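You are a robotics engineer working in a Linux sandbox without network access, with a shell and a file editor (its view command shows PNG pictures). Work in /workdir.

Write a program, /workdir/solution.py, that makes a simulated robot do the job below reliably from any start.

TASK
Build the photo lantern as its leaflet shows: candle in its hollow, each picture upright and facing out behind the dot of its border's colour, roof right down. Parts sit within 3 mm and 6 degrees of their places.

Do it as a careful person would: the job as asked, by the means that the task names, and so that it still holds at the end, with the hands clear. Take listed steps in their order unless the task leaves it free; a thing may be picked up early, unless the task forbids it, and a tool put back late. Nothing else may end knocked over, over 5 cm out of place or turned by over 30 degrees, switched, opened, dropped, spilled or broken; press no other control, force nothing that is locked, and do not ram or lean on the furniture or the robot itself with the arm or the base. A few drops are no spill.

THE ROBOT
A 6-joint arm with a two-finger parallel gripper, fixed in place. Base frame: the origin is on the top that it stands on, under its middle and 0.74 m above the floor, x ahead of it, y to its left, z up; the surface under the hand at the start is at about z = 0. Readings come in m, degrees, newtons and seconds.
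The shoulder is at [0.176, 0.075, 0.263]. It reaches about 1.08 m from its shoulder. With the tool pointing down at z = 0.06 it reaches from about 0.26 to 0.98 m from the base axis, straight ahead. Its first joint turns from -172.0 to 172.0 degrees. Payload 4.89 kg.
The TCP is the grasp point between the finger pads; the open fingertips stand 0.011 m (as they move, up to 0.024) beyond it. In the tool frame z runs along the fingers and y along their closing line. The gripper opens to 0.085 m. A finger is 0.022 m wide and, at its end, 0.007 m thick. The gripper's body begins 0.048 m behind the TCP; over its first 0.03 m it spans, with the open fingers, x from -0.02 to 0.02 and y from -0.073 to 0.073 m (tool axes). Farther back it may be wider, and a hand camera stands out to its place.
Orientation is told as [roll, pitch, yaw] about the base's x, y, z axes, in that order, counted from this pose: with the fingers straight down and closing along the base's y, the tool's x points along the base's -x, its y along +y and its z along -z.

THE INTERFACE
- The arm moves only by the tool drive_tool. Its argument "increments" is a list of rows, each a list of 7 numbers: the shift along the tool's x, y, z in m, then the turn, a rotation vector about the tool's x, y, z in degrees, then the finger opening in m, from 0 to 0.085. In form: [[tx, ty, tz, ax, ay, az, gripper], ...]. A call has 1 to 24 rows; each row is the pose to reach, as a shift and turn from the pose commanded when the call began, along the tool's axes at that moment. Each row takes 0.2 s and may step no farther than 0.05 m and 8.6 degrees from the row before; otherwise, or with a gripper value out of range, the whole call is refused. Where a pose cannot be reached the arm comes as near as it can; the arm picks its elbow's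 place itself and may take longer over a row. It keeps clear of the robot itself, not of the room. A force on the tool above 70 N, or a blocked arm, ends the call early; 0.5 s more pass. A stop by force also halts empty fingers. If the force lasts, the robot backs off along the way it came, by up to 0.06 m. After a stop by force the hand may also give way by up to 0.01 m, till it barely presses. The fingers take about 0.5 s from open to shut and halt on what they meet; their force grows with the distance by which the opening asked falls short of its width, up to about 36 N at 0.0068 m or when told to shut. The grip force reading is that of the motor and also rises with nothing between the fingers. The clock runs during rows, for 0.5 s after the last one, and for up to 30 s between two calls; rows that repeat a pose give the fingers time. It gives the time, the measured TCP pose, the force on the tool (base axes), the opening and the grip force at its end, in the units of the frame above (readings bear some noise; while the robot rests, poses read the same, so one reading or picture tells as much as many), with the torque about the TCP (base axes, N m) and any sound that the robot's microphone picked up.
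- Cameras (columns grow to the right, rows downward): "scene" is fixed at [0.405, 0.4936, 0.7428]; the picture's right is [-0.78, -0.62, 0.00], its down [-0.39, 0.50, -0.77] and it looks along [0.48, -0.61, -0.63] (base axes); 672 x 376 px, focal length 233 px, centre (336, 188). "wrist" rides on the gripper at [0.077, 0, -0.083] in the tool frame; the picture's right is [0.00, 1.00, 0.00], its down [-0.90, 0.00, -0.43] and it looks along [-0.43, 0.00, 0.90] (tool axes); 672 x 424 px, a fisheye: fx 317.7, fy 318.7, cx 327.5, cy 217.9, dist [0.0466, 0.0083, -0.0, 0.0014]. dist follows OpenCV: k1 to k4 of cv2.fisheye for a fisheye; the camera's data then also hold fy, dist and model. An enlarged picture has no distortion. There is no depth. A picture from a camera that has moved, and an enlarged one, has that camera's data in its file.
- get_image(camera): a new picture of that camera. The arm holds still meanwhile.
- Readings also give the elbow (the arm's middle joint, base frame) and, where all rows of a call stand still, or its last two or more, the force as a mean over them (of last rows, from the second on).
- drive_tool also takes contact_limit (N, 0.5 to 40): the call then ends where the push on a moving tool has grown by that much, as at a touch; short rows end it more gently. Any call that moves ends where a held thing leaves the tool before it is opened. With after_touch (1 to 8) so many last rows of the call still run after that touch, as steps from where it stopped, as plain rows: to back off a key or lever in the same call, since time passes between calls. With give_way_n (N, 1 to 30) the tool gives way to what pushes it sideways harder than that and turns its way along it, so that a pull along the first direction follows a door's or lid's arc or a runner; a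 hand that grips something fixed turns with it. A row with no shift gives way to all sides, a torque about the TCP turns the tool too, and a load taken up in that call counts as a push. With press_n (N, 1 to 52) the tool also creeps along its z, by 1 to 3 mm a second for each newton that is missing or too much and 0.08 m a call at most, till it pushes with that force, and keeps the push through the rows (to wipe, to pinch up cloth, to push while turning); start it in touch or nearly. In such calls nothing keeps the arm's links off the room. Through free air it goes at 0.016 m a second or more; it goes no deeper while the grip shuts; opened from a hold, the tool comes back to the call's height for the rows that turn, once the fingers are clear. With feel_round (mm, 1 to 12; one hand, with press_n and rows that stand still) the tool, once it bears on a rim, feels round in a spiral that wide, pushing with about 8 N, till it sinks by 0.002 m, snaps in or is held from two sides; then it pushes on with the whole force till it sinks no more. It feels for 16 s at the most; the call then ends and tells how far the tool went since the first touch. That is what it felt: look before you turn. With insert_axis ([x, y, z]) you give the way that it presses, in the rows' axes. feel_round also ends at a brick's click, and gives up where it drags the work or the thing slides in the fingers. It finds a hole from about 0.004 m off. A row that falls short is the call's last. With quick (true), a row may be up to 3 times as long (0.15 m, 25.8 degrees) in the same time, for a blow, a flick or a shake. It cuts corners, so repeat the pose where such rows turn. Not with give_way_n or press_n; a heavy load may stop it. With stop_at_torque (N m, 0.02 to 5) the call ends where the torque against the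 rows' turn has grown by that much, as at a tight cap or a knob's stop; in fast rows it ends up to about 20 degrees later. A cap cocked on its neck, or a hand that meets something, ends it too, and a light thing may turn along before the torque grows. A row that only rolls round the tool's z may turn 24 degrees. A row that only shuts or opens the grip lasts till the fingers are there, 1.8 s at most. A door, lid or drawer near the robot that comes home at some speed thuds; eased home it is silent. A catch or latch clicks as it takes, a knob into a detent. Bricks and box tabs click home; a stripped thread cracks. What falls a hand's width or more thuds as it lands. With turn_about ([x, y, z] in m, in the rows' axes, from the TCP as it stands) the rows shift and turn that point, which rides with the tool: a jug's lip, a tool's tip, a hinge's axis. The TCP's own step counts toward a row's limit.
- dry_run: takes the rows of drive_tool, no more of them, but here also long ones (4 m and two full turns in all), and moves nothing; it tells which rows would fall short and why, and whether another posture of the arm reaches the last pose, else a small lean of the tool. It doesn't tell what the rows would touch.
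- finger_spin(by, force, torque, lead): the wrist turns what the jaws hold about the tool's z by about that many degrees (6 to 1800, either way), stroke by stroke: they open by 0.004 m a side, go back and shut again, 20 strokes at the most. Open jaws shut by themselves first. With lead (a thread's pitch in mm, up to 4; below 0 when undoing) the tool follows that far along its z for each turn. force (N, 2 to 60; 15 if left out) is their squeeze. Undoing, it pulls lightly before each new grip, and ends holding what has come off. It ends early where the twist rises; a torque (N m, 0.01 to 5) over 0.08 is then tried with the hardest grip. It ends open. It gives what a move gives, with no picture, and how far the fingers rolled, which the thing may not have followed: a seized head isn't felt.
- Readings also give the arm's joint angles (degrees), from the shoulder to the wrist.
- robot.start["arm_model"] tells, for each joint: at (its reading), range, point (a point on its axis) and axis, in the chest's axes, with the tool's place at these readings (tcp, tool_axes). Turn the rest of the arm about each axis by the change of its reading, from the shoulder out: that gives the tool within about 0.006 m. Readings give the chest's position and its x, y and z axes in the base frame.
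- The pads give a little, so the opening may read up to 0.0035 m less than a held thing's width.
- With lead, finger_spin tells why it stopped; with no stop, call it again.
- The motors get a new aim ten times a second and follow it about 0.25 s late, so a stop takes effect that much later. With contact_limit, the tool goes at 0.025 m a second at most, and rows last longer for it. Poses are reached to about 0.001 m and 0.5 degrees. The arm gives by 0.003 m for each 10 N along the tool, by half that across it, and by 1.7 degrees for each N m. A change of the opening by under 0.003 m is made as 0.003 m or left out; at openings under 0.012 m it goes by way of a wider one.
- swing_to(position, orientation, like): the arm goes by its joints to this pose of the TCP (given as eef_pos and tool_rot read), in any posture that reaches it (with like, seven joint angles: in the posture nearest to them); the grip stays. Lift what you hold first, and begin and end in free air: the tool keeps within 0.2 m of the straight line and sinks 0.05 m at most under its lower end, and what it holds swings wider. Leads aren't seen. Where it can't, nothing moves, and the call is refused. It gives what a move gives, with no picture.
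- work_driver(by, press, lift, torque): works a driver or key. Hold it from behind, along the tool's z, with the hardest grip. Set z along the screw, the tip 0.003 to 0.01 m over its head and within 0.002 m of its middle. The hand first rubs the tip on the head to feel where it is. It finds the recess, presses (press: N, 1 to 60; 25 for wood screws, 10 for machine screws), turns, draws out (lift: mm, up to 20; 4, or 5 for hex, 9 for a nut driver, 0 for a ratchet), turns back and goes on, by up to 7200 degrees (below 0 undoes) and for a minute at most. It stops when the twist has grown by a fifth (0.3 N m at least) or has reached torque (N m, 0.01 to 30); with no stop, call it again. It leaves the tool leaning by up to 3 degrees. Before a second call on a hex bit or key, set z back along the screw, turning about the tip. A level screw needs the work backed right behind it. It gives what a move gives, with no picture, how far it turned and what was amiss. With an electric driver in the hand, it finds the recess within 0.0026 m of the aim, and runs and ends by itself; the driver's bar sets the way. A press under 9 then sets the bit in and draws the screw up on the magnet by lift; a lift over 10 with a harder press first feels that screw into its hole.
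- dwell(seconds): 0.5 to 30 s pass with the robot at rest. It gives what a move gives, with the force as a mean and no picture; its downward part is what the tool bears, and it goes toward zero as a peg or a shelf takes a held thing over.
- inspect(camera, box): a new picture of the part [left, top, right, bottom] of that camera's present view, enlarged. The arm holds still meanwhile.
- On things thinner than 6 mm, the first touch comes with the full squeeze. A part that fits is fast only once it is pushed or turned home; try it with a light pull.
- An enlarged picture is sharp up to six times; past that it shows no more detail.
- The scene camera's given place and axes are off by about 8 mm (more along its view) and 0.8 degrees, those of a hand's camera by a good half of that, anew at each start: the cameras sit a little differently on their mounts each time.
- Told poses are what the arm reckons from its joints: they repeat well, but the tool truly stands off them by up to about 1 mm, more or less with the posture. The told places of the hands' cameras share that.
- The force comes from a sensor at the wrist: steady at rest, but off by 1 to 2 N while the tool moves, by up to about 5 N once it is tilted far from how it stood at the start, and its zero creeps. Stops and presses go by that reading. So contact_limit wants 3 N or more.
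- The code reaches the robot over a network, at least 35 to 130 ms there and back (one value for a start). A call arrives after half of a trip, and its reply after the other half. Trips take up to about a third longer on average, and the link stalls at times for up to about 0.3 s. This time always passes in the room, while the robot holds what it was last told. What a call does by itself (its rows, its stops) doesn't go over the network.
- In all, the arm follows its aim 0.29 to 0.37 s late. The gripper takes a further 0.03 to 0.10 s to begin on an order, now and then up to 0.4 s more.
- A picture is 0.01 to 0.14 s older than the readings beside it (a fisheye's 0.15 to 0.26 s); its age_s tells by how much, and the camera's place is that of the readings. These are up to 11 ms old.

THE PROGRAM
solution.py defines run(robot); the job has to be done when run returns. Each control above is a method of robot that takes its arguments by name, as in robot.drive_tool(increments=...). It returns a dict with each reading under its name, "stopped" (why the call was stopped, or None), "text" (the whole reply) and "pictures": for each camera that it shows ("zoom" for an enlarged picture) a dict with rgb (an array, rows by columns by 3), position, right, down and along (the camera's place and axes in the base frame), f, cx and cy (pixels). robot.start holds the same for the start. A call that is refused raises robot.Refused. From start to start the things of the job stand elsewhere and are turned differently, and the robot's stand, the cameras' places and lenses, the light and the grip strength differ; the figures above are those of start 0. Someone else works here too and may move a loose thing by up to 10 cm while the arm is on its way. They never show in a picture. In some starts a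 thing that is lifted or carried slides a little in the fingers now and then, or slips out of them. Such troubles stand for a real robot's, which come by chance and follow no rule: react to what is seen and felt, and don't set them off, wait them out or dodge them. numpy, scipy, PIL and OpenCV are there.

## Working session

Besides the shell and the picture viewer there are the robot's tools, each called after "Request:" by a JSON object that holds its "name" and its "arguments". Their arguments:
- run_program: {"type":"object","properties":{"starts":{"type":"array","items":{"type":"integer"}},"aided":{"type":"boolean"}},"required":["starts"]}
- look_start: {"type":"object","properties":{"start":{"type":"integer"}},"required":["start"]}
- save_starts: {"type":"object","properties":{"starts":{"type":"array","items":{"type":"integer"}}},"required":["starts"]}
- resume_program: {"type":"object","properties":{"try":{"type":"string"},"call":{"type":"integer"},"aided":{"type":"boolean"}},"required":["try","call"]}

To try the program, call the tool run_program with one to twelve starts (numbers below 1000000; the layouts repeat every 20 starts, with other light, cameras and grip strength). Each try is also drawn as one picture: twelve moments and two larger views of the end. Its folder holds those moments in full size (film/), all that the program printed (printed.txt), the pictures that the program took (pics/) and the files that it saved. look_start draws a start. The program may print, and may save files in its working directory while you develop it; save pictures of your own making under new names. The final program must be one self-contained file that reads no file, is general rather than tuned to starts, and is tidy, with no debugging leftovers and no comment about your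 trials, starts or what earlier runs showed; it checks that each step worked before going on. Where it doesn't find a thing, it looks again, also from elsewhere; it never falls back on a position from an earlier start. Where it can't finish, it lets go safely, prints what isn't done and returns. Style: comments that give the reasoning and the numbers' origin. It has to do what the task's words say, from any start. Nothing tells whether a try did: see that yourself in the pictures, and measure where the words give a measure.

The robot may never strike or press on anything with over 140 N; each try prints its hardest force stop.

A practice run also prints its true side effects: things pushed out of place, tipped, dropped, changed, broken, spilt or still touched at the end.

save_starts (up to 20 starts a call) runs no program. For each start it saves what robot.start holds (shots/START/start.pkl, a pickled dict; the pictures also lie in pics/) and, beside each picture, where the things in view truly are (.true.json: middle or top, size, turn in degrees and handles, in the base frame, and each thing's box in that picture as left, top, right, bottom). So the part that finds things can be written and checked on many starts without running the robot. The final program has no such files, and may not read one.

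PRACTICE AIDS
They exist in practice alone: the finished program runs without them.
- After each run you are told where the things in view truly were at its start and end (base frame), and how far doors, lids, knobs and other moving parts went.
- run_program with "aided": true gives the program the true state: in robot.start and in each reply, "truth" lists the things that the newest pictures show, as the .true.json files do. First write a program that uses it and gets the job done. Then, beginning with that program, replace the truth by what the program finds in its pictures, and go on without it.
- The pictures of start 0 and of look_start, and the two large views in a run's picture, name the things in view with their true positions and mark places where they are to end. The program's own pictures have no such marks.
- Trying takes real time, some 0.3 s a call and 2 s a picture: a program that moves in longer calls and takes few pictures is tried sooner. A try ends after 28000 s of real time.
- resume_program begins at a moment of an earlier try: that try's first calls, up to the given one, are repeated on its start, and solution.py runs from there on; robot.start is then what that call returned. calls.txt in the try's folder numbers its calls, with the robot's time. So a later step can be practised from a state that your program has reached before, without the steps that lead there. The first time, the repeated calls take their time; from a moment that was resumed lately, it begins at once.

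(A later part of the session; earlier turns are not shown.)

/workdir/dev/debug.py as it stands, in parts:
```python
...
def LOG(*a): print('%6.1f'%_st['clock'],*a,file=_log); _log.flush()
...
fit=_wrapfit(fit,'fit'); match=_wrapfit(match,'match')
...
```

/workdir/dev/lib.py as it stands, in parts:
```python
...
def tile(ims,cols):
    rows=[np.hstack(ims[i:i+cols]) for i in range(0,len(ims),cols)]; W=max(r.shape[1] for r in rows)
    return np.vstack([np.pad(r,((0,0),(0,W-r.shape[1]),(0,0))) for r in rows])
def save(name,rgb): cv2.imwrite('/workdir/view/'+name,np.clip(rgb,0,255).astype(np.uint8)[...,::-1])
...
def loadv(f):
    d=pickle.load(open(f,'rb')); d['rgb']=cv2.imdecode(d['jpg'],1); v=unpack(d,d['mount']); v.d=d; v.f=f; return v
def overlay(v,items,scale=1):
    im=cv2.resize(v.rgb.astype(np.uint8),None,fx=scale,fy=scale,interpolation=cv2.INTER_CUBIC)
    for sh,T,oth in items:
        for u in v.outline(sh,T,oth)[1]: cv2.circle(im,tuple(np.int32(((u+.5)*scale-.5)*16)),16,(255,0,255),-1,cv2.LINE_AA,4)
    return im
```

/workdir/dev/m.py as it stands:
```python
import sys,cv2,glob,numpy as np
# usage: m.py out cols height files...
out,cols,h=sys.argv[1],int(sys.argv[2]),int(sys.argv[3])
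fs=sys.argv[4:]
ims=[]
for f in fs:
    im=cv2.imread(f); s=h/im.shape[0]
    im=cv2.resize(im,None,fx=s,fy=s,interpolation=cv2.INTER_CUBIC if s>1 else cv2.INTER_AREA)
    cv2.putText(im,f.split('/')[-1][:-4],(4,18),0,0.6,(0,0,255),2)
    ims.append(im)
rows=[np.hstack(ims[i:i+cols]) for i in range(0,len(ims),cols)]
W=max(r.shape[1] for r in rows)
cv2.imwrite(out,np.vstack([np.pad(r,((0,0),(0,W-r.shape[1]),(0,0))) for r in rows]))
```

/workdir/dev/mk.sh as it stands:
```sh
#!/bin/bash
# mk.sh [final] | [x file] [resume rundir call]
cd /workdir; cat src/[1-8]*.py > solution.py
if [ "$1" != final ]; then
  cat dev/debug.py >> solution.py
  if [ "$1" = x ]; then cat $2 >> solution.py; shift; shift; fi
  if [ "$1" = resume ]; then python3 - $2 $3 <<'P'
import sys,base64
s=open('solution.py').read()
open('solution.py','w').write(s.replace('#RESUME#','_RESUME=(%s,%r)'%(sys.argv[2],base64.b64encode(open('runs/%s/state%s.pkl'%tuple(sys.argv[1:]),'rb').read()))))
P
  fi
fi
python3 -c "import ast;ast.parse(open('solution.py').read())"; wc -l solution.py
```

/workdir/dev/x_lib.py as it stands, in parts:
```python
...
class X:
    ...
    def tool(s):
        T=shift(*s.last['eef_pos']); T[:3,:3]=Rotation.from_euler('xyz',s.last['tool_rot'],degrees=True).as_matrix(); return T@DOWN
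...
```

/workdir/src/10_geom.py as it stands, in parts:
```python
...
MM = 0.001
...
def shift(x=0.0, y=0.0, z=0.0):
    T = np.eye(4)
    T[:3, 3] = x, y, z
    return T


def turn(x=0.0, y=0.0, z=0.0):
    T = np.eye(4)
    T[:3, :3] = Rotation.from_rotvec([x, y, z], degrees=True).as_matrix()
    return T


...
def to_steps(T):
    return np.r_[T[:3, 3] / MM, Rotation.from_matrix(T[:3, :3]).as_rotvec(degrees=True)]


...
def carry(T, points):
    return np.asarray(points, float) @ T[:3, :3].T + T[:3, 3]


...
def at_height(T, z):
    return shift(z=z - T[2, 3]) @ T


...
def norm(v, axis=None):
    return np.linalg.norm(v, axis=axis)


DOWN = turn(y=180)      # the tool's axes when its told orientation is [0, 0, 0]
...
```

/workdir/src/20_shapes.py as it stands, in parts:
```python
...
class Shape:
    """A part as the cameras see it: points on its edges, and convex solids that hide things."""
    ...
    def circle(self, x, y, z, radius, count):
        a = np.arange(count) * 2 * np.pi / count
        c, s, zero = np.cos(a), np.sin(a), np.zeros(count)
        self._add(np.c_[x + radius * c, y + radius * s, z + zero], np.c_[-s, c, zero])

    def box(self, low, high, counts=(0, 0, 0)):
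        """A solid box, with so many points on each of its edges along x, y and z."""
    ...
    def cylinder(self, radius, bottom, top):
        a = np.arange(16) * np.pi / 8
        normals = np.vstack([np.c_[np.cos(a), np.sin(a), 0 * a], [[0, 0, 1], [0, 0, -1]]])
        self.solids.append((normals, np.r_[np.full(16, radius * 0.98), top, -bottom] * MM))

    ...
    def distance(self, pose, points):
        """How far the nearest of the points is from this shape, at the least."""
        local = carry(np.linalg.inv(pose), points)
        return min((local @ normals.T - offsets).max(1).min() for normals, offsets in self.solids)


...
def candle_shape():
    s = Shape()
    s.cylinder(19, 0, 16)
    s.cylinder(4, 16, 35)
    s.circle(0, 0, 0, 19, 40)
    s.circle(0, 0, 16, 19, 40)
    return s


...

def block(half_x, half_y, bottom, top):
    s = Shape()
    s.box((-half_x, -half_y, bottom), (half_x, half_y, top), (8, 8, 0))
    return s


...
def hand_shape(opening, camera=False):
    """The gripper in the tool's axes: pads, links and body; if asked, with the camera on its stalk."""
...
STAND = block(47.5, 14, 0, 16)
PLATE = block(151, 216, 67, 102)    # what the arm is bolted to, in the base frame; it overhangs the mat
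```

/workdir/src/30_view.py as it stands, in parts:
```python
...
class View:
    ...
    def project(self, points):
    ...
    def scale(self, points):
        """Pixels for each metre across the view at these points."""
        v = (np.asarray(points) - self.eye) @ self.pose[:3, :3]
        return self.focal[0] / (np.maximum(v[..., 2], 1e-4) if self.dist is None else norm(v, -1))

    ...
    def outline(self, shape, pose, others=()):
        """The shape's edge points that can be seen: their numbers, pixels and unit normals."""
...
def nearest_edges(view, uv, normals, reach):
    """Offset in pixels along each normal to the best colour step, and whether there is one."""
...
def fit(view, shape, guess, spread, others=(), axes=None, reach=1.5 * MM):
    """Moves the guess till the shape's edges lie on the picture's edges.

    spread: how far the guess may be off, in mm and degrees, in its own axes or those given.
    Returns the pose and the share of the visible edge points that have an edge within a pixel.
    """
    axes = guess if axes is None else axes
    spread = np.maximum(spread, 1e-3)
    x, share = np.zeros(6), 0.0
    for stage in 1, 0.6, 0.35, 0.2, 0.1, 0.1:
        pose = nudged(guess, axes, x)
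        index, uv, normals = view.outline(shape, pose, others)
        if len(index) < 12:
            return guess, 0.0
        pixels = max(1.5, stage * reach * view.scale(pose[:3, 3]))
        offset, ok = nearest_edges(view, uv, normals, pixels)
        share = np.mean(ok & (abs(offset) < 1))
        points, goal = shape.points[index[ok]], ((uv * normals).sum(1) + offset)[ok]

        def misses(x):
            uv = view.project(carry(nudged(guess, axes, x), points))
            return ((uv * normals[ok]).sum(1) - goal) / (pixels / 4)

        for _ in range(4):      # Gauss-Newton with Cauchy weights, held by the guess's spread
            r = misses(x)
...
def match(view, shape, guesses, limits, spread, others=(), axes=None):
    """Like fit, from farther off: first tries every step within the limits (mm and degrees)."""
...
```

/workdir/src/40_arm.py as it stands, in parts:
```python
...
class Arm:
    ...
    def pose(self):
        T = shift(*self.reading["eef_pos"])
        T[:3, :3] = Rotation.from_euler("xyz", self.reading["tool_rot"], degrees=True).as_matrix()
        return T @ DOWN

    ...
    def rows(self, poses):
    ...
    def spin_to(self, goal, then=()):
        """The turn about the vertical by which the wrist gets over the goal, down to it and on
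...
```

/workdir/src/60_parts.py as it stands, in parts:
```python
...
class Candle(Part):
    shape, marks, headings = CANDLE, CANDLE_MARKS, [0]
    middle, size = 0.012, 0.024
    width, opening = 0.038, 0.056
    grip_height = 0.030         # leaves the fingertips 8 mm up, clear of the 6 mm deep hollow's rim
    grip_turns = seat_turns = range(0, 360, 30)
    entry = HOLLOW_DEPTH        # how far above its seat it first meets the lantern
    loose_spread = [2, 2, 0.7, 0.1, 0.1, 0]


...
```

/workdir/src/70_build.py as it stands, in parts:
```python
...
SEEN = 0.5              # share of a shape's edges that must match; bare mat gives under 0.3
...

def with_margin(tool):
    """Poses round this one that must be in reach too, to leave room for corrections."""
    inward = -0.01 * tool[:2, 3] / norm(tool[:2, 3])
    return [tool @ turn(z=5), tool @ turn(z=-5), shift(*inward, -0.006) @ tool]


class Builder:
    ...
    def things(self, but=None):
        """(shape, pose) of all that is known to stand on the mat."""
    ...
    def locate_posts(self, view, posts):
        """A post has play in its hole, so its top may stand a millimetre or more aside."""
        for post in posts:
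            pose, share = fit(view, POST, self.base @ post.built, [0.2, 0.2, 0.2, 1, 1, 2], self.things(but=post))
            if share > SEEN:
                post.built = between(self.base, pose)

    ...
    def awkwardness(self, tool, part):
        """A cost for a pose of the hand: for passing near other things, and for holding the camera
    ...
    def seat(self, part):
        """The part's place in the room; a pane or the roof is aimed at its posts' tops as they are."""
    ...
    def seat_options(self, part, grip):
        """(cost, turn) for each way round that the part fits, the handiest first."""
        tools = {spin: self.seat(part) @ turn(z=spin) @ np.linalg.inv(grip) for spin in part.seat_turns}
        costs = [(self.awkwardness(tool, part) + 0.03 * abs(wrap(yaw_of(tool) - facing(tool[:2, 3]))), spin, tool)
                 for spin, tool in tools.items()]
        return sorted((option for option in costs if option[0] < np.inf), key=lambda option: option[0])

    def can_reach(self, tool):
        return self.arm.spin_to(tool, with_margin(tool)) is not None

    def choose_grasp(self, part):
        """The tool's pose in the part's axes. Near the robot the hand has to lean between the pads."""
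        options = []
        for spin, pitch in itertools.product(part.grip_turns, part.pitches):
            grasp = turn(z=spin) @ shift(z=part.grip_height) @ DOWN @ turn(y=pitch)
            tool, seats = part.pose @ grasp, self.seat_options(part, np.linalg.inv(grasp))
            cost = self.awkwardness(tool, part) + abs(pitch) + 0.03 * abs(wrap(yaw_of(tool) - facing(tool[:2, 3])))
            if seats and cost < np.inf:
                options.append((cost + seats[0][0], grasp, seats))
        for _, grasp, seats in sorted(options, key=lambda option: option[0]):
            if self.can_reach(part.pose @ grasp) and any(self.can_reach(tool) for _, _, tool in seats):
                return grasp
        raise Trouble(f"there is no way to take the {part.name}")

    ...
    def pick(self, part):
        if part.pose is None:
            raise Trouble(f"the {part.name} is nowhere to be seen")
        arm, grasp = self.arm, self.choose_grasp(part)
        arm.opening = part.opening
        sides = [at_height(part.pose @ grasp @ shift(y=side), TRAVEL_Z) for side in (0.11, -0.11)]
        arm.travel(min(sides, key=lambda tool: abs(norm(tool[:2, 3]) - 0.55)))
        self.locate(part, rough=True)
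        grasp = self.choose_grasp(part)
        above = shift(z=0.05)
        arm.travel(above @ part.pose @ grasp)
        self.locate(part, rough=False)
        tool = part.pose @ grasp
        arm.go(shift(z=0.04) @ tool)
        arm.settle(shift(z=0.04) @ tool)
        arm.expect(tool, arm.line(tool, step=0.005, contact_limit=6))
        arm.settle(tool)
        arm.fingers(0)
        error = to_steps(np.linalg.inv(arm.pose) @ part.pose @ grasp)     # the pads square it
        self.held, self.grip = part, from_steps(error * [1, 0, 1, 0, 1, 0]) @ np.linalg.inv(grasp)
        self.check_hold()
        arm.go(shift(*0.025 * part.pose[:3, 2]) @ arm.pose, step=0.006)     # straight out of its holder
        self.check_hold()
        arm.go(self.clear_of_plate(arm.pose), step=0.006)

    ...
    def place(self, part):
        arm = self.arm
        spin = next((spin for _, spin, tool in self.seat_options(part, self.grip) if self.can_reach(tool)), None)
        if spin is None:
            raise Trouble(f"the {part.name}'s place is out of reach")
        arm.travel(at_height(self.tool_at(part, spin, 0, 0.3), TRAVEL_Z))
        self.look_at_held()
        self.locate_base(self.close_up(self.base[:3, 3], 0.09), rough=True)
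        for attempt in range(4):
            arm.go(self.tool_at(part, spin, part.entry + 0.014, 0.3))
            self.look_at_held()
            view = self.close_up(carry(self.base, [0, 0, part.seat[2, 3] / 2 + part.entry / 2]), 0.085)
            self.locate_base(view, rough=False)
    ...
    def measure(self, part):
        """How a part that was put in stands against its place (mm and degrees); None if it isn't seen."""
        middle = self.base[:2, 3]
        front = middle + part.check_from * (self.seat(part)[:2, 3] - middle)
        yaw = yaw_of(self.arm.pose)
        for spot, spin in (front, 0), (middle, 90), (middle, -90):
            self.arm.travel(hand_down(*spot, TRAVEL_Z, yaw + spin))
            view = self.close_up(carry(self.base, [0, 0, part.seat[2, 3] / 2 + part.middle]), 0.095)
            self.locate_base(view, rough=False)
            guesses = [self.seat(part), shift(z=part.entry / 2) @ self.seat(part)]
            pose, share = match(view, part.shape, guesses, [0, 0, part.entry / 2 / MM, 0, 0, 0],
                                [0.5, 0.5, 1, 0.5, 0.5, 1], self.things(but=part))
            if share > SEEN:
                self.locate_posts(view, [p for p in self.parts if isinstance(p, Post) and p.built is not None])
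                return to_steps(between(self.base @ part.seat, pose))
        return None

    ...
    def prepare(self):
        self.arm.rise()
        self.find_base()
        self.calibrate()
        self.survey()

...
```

```bash
cd /workdir; for s in 0 8; do grep -n "install candle" -B1 -A5 runs/022_start$s/log.txt | cut -c1-170 | head -22; done
cat > dev/x3.py <<'E'
def experiment(robot):
    b=Builder(robot); b.prepare(); arm=b.arm; part=b.parts[-2]
    LOG(to_steps(part.pose))
    for spin in (0,180):
        for pitch in (-48,-36,-30,-24,-12,0,12,24,30,36,48):
            grasp = turn(z=spin) @ shift(z=part.grip_height) @ DOWN @ turn(y=pitch); tool=part.pose@grasp
            pts=carry(np.eye(4),PLATE.points); room=hand_shape(part.opening,camera=True).distance(tool,pts)
            seats=b.seat_options(part,np.linalg.inv(grasp))
            r=robot.dry_run(increments=arm.rows([at_height(tool,.3),tool]))
            LOG(spin,pitch,'plate room %.0f'%(room*1000),'awk %.0f'%b.awkwardness(tool,part),'seats',[round(s[0]) for s in seats],'reach',arm.spin_to(tool),b.can_reach(tool),str(r.get('would fall short'))[:200])
E
dev/mk.sh x dev/x3.py resume 022_start10 359
```

```text
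20-  45.3     base [480.2    9.09  35.4    0.     0.    47.1 ] [('candle', [560, 164, 9, 0, 0, 0]), ('post 1', [743, 206, 23, 0, 0, -45]), ('post 2', [671, 134, 23, 0, 0,
21:  45.3 install candle (call 46)
22-  45.3 pick candle 
23-  69.7     match 015 locate CANDLE [ 0.38 -2.29 -1.35  0.04  0.02  0.  ] share 0.80 n 59
24-  69.7     fit 015 locate CANDLE [ 0.23 -0.12 -0.88  0.03  0.02  0.  ] share 0.92 n 59
25-  75.1     match 016 locate CANDLE [0.37 0.5  0.04 0.2  0.04 0.  ] share 0.36 n 58
26-  75.1   !! TROUBLE in pick the candle isn't where it was at [561.9 162.4  87.2]
--
32-  96.0     base [479.96   9.17  35.4    0.     0.    47.26] [('candle', [563, 164, 9, 0, 0, 0]), ('post 1', [668, 134, 23, 0, 0, -45]), ('post 2', [749, 212, 23, 0, 0,
33:  96.0 install candle (call 79)
34-  96.0 pick candle 
35- 114.6     match 022 locate CANDLE [-2.57 -2.04 -1.48  0.01  0.04 -0.  ] share 0.90 n 60
36- 114.6     fit 022 locate CANDLE [ 0.2   0.01 -0.62  0.    0.05  0.  ] share 0.97 n 60
37- 119.7     match 023 locate CANDLE [ 0.6  -0.23  0.13  0.19  0.05  0.  ] share 0.48 n 58
38- 124.2       drive pick {'contact_limit': 6} left [-0.43  0.21  0.27  0.35  0.12  0.2 ] F [-0.6, -0.3, 0.1] w 0.056  []
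20-  49.1     base [ 451.98 -359.2    35.65    0.      0.     40.05] [('candle', [583, -273, 9, 0, 0, 0]), ('post 1', [724, -378, 23, 0, 0, 0]), ('post 2', [667, -381, 23
21:  49.1 install candle (call 47)
22-  49.1 pick candle 
23-  73.1     match 015 locate CANDLE [-3.35 -0.97 -1.04 -0.03  0.04  0.  ] share 0.97 n 59
24-  73.1     fit 015 locate CANDLE [ 0.14  0.08 -0.47 -0.02  0.04  0.  ] share 0.97 n 59
25-  79.1     match 016 locate CANDLE [ 0.44 -0.18  0.34  0.14 -0.   -0.  ] share 0.39 n 59
26-  79.1   !! TROUBLE in pick the candle isn't where it was at [ 579.6 -274.6   87.9]
--
32- 101.1     base [ 451.37 -359.72   35.65    0.      0.     40.07] [('candle', [579, -274, 9, 0, 0, 0]), ('post 1', [669, -382, 23, 0, 0, 0]), ('post 2', [723, -379, 23
33: 101.1 install candle (call 80)
34- 101.1 pick candle 
35- 115.4     match 022 locate CANDLE [ 0.38 -0.5  -1.02 -0.02  0.04  0.  ] share 0.97 n 60
36- 115.4     fit 022 locate CANDLE [ 0.11  0.06 -0.36 -0.02  0.03  0.  ] share 0.95 n 60
37- 120.7     match 023 locate CANDLE [ 0.55 -0.35  0.3   0.05  0.01  0.  ] share 0.47 n 59
38- 125.6       drive pick {'contact_limit': 6} left [-0.27 -0.56  0.38  0.13 -0.03  0.1 ] F [0.2, 0.0, -0.8] w 0.0562  []
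1368 solution.py
```

Request:
{"name": "resume_program", "arguments": {"try": "022_start10", "call": 359}}

```text
start 10: the program ran to its end; ended at 413 s after 97 calls; force stops 0; side effects: none; picture: runs/023_start10/film.png
truly, at the start (base frame, m): plaster lantern base middle [0.419, -0.279, 0.022], turned 10.0 degrees; battery candle middle [0.582, -0.225, 0.027], turned 180.0 degrees; grooved post middle [0.783, -0.331, 0.073], turned 180.0 degrees; grooved post middle [0.729, -0.331, 0.073], turned 180.0 degrees; grooved post middle [0.675, -0.331, 0.073], turned 180.0 degrees; grooved post middle [0.621, -0.331, 0.073], turned 180.0 degrees; lake pane middle [0.142, -0.368, 0.058], turned 180.0 degrees; sunset pane middle [0.262, -0.368, 0.058], turned 180.0 degrees; daisy pane middle [0.262, -0.253, 0.058], turned 180.0 degrees; poppy pane middle [0.142, -0.253, 0.058], turned 180.0 degrees; lantern roof middle [0.702, -0.206, 0.043], turned 180.0 degrees
truly, at the end (base frame, m): plaster lantern base middle [0.419, -0.279, 0.022], turned 10.0 degrees; battery candle middle [0.418, -0.279, 0.047], turned 160.0 degrees; grooved post middle [0.373, -0.246, 0.085], turned -170.0 degrees; grooved post middle [0.387, -0.325, 0.085], turned 100.0 degrees; grooved post middle [0.451, -0.233, 0.085], turned 99.0 degrees; grooved post middle [0.465, -0.311, 0.085], turned 100.0 degrees; lake pane middle [0.413, -0.24, 0.084], turned -170.0 degrees; sunset pane middle [0.38, -0.285, 0.084], turned -80.0 degrees; daisy pane middle [0.458, -0.272, 0.084], turned 100.0 degrees; poppy pane middle [0.142, -0.253, 0.058], turned 180.0 degrees; lantern roof middle [0.702, -0.206, 0.043], turned 180.0 degrees; photo lantern project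 board middle [0.447, -0.285, 0.013], turned 180.0 degrees; photo lantern leaflet middle [0.437, -0.572, 0.133], turned 179.0 degrees
```

```bash
cd /workdir; cut -c1-260 runs/023_start10/log.txt; python3 dev/m.py view/m1.png 4 330 runs/022_start0/v01[56].jpg runs/022_start8/v01[56].jpg
```

```text
   0.0 [ 138.72 -250.28    9.      0.      0.      0.  ]
   0.0 0 -48 plate room 0 awk inf seats [] reach None False row 1, 2 (row 1: the arm would meet the robot's body; short by 0.032 m and 7.0 degrees; no clear posture reaches the last pose from here; it does with the tool turned by [0.0, 15.0, 0.0] degrees about
   0.0 0 -36 plate room 1 awk inf seats [41] reach None False row 1, 2 (row 1: the arm would meet the robot's body; short by 0.009 m and 2.0 degrees; no clear posture reaches the last pose from here)
   0.0 0 -30 plate room 1 awk inf seats [34] reach 80.39999999999998 False None
   0.0 0 -24 plate room 1 awk 77 seats [26] reach None False row 2 (row 2: the arm would meet the robot's body; short by 0.009 m and 0.0 degrees; no clear posture reaches the last pose from here; it does with the tool turned by [10.0, 11.0, 4.0] degrees about 
   0.0 0 -12 plate room 1 awk 72 seats [13] reach None False row 2 (row 2: the arm would meet the robot's body; short by 0.014 m and 0.0 degrees; no clear posture reaches the last pose from here; it does with the tool turned by [0.0, 15.0, 0.0] degrees about t
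   0.0 0 0 plate room 0 awk inf seats [4] reach 80.39999999999998 False None
   0.0 0 12 plate room 3 awk 48 seats [15] reach 80.39999999999998 False None
   0.0 0 24 plate room 5 awk 29 seats [28] reach 80.39999999999998 False None
   0.0 0 30 plate room 7 awk 25 seats [36] reach 80.39999999999998 False None
   0.0 0 36 plate room 8 awk 22 seats [41] reach 80.39999999999998 False None
   0.0 0 48 plate room 9 awk 18 seats [] reach 80.39999999999998 False None
   0.0 180 -48 plate room 9 awk 18 seats [] reach -99.60000000000002 False None
   0.0 180 -36 plate room 8 awk 22 seats [39] reach -99.60000000000002 False None
   0.0 180 -30 plate room 7 awk 25 seats [35] reach -99.60000000000002 False None
   0.0 180 -24 plate room 5 awk 29 seats [26] reach -99.60000000000002 False None
   0.0 180 -12 plate room 3 awk 36 seats [13] reach -99.60000000000002 False None
   0.0 180 0 plate room 0 awk inf seats [2] reach -99.60000000000002 False None
   0.0 180 12 plate room 1 awk 42 seats [11] reach None False row 2 (row 2: the arm would meet the robot's body; short by 0.014 m and 0.0 degrees; no clear posture reaches the last pose from here; it does with the tool turned by [15.0, 0.0, 3.0] degrees about 
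   0.0 180 24 plate room 1 awk 42 seats [24] reach None False row 2 (row 2: the arm would meet the robot's body; short by 0.009 m and 0.0 degrees; no clear posture reaches the last pose from here; it does with the tool turned by [10.0, 11.0, 4.0] degrees about
   0.0 180 30 plate room 1 awk inf seats [33] reach -99.60000000000002 False None
   0.0 180 36 plate room 1 awk inf seats [40] reach None False row 1, 2 (row 1: the arm would meet the robot's body; short by 0.051 m and 13.0 degrees; no clear posture reaches the last pose from here)
   0.0 180 48 plate room 0 awk inf seats [] reach None False row 1, 2 (row 1: the arm would meet the robot's body; short by 0.097 m and 26.0 degrees; no clear posture reaches the last pose from here; it does with the tool turned by [0.0, 15.0, 0.0] degrees abo
```

View /workdir/view/m1.png

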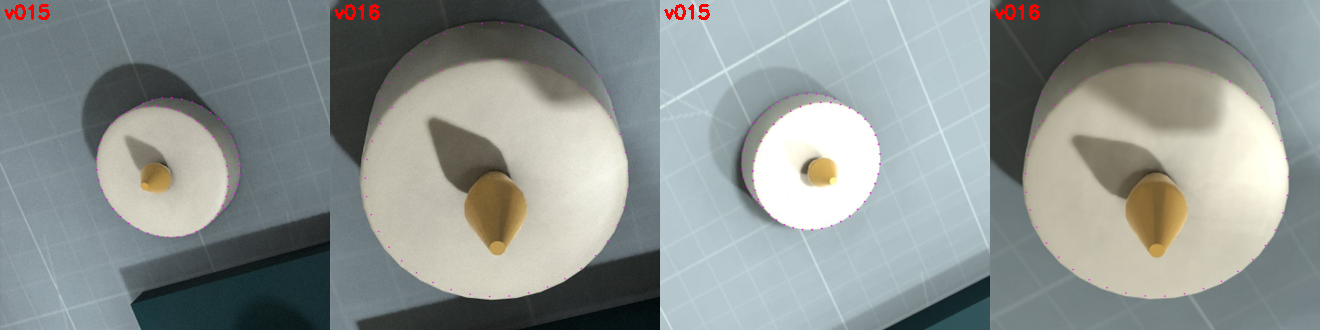

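```bash
cd /workdir; cat > dev/t12.py <<'E'
exec(open('/workdir/dev/lib.py').read())
V=[];P=[]
for s in (0,2,8,9,10,11):
    fs=sorted(glob.glob('runs/022_start%d/v0[12]*.pkl'%s))
    for f in fs:
        v=loadv(f); st=v.d['state']
        if st and v.d['by'][2]=='locate' and st['parts'][0]['built'] is None: 
            t=[t for t in v.d['truth'] if 'candle' in t['name']][0]
            V.append(v); P.append(shift(*t['centre'][:2],.009))
print(len(V),t)
def mk(p):
    r0,r1,z1=p
    s=Shape(); s.cylinder(min(r0,r1),0,z1); s.cylinder(4,16,35); s.circle(0,0,0,r0,40); s.circle(0,0,z1,r1,40); return s
q=np.r_[19,19,16,np.zeros(3*len(V))]
for reach in (1.5,1,.6,.4,.4):
    S=mk(q[:3]); obs=[]
    for k,v in enumerate(V):
        T=P[k]@shift(*q[3+3*k:6+3*k]*MM)
        i,uv,nn=v.outline(S,T); sc=v.scale(T[:3,3])*MM; off,ok=nearest_edges(v,uv,nn,max(1.5,reach*sc)); obs.append((v,i[ok],nn[ok],((uv*nn).sum(1)+off)[ok],sc))
    def f(q):
        S=mk(q[:3])
        return np.concatenate([((v.project(carry(P[k]@shift(*q[3+3*k:6+3*k]*MM),S.points[i]))*nn).sum(1)-g)/sc for k,(v,i,nn,g,sc) in enumerate(obs)]+[q[3:]*np.tile([.05,.05,.2],len(V))])
    r=least_squares(f,q,loss='cauchy',f_scale=reach/3); q=r.x; print(q[:3],np.median(abs(r.fun)))
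print(q[3:].reshape(-1,3).T)
v=V[1]; T=P[1]@shift(*q[6:9]*MM)
save('m1.png',overlay(v,[(mk(q[:3]),T,())],1.3))
E
python3 dev/t12.py
```

```text
16 {'name': 'battery candle', 'centre': [0.497, 0.115, 0.027], 'size': [0.038, 0.038, 0.035], 'yaw': -87.0, 'tilt': 0, 'foot_top_z': [0.009, 0.044]}
[18.97 18.92 15.99] 0.045101418615721874
[19.06 18.94 15.69] 0.03785795351862589
[19.08 18.94 15.54] 0.03549129683853113
[19.08 18.94 15.54] 0.033114501638986424
[19.08 18.94 15.54] 0.03431905652075838
[[ 0.65  0.32  0.37  0.52 -0.34 -0.14  0.5   0.4   0.55  0.66  0.34 -0.25  0.48  0.26  1.01  0.96]
 [ 0.78  0.14  1.12  0.1  -0.87 -0.13 -0.21  0.01 -0.31 -0.29 -1.   -0.18 -0.45 -1.18 -0.23  0.27]
 [-1.19  1.22 -0.87  0.84 -0.21  0.89 -0.1   1.41  0.07  1.06 -0.11  0.94 -0.28  0.42  0.95  1.9 ]]
```

```bash
cd /workdir; cat > dev/ed.py <<'E'
def sub(f,a,b):
    s=open(f).read(); assert s.count(a)==1,(f,a,s.count(a)); open(f,'w').write(s.replace(a,b))
def cut(f,a,b,new):
    s=open(f).read(); i=s.index(a); j=s.index(b,i) if b else len(s); open(f,'w').write(s[:i]+new+s[j:])
G,S,V,PA,A,C,P,B=['/workdir/src/%s.py'%n for n in '10_geom 20_shapes 30_view 35_paint 40_arm 50_camera 60_parts 70_build'.split()]
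E
python3 - <<'E'
exec(open('/workdir/dev/ed.py').read())
sub(S,'''    s.cylinder(19, 0, 16)
''','''    s.cylinder(19, 0, 15.5)     # 16 mm high, less half of its bevel
''')
sub(S,'s.circle(0, 0, 16, 19, 40)','s.circle(0, 0, 15.5, 18.9, 40)')
sub(P,'middle, size = 0.012, 0.024','middle, size = 0.012, 0.035')
sub(S,'''def block(half_x, half_y, bottom, top):
    s = Shape()
    s.box((-half_x, -half_y, bottom), (half_x, half_y, top), (8, 8, 0))
''','''def block(half_x, half_y, bottom, top, counts=(8, 4, 0)):
    s = Shape()
    s.box((-half_x, -half_y, bottom), (half_x, half_y, top), counts)
''')
sub(S,'''PLATE = block(151, 216, 67, 102)    # what the arm is bolted to, in the base frame; it overhangs the mat''',
'''PLATE = block(151, 216, 67, 102, (0, 0, 0))     # the arm's foot, in the base frame; it overhangs the mat''')
sub(V,'''        pixels = max(1.5, stage * reach * view.scale(pose[:3, 3]))
''','''        scale = view.scale(pose[:3, 3])
        close = max(1.0, 0.15 * MM * scale)
        pixels = max(1.5 * close, stage * reach * scale)
''')
sub(V,'(abs(offset) < 1))','(abs(offset) < close))')
sub(V,'''that have an edge within a pixel.''','''that have an edge within a pixel,
    or within the 0.15 mm to which the shapes are right.''')
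sub(B,'''def with_margin(tool):
    """Poses round this one that must be in reach too, to leave room for corrections."""
    inward = -0.01 * tool[:2, 3] / norm(tool[:2, 3])
    return [tool @ turn(z=5), tool @ turn(z=-5), shift(*inward, -0.006) @ tool]
''','''def with_margin(tool, margin):
    """Poses round this one that must be in reach too, to leave room for corrections."""
    inward = -0.01 * margin * tool[:2, 3] / norm(tool[:2, 3])
    return [tool @ turn(z=5 * margin), tool @ turn(z=-5 * margin), shift(*inward, -0.006 * margin) @ tool]
''')
sub(B,'''    def can_reach(self, tool):
        return self.arm.spin_to(tool, with_margin(tool)) is not None
''','''    def can_reach(self, tool, margin=1.0):
        return self.arm.spin_to(tool, with_margin(tool, margin)) is not None
''')
sub(B,'''        for _, grasp, seats in sorted(options, key=lambda option: option[0]):
            if self.can_reach(part.pose @ grasp) and any''','''        options.sort(key=lambda option: option[0])
        for margin, (_, grasp, seats) in itertools.product((1, 0.5, 0.2, 0), options):
            if self.can_reach(part.pose @ grasp, margin) and any''')
sub(B,'''        arm, grasp = self.arm, self.choose_grasp(part)
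        arm.opening = part.opening
''','''        arm = self.arm
        arm.opening = part.opening
        grasp = self.choose_grasp(part)
''')
cut(B,'            guesses = [self.seat(part), shift','            if share > SEEN:\n                self.locate_posts','''            spread, others = [0.5, 0.5, 0.5, 0.5, 0.5, 1], self.things(but=part)
            pose, share = fit(view, part.shape, self.seat(part), spread, others)
            raised = [shift(z=z) @ self.seat(part) for z in np.arange(0.003, part.entry + 0.002, 0.002)]
            high, high_share = match(view, part.shape, raised, np.zeros(6), spread, others)
            if high_share > share + 0.12:       # long upright edges match at any height
                pose, share = high, high_share
''')
E
dev/mk.sh resume 022_start10 359
```

```text
1366 solution.py
```

Request:
{"name": "resume_program", "arguments": {"try": "022_start10", "call": 359}}

```text
start 10: the program ran to its end; ended at 522 s after 154 calls; force stops 0; side effects: none; picture: runs/024_start10/film.png
truly, at the start (base frame, m): plaster lantern base middle [0.419, -0.279, 0.022], turned 10.0 degrees; battery candle middle [0.582, -0.225, 0.027], turned 180.0 degrees; grooved post middle [0.783, -0.331, 0.073], turned 180.0 degrees; grooved post middle [0.729, -0.331, 0.073], turned 180.0 degrees; grooved post middle [0.675, -0.331, 0.073], turned 180.0 degrees; grooved post middle [0.621, -0.331, 0.073], turned 180.0 degrees; lake pane middle [0.142, -0.368, 0.058], turned 180.0 degrees; sunset pane middle [0.262, -0.368, 0.058], turned 180.0 degrees; daisy pane middle [0.262, -0.253, 0.058], turned 180.0 degrees; poppy pane middle [0.142, -0.253, 0.058], turned 180.0 degrees; lantern roof middle [0.702, -0.206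, 0.043], turned 180.0 degrees
truly, at the end (base frame, m): plaster lantern base middle [0.419, -0.279, 0.022], turned 10.0 degrees; grooved post middle [0.373, -0.246, 0.085], turned -170.0 degrees; grooved post middle [0.451, -0.233, 0.085], turned 99.0 degrees; grooved post middle [0.465, -0.311, 0.085], turned 99.0 degrees; poppy pane middle [0.425, -0.318, 0.084], turned 10.0 degrees; lantern roof middle [0.419, -0.279, 0.169], turned 100.0 degrees; photo lantern project board middle [0.447, -0.285, 0.013], turned 180.0 degrees; photo lantern leaflet middle [0.437, -0.572, 0.133], turned 179.0 degrees
The lantern is built.
```

```bash
cd /workdir; dev/mk.sh; cat > dev/sum.sh <<'E'
#!/bin/bash
for d in /workdir/runs/$1_*; do echo "== $(basename $d): $(tail -1 $d/printed.txt)"; grep -h "TROUBLE in install\|TROUBLE in park\|left the tool\|press_home\|feel_round" $d/log.txt | cut -c1-150; grep -h "TRUTH moved" $d/log.txt | grep -v "0.047\] \|0.169\] " | cut -c1-150; echo "   lowers $(grep -c ' lower [a-z]* *[a-z0-9]* *$' $d/log.txt) lowshares: $(grep -h 'share 0\.[0-5]' $d/log.txt | grep -v 'measure' | awk '{print $4"/"$5"/"$(NF-2)}' | tr '\n' ' ' | cut -c1-300)"; done
E
chmod +x dev/sum.sh
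```

```text
1366 solution.py
```

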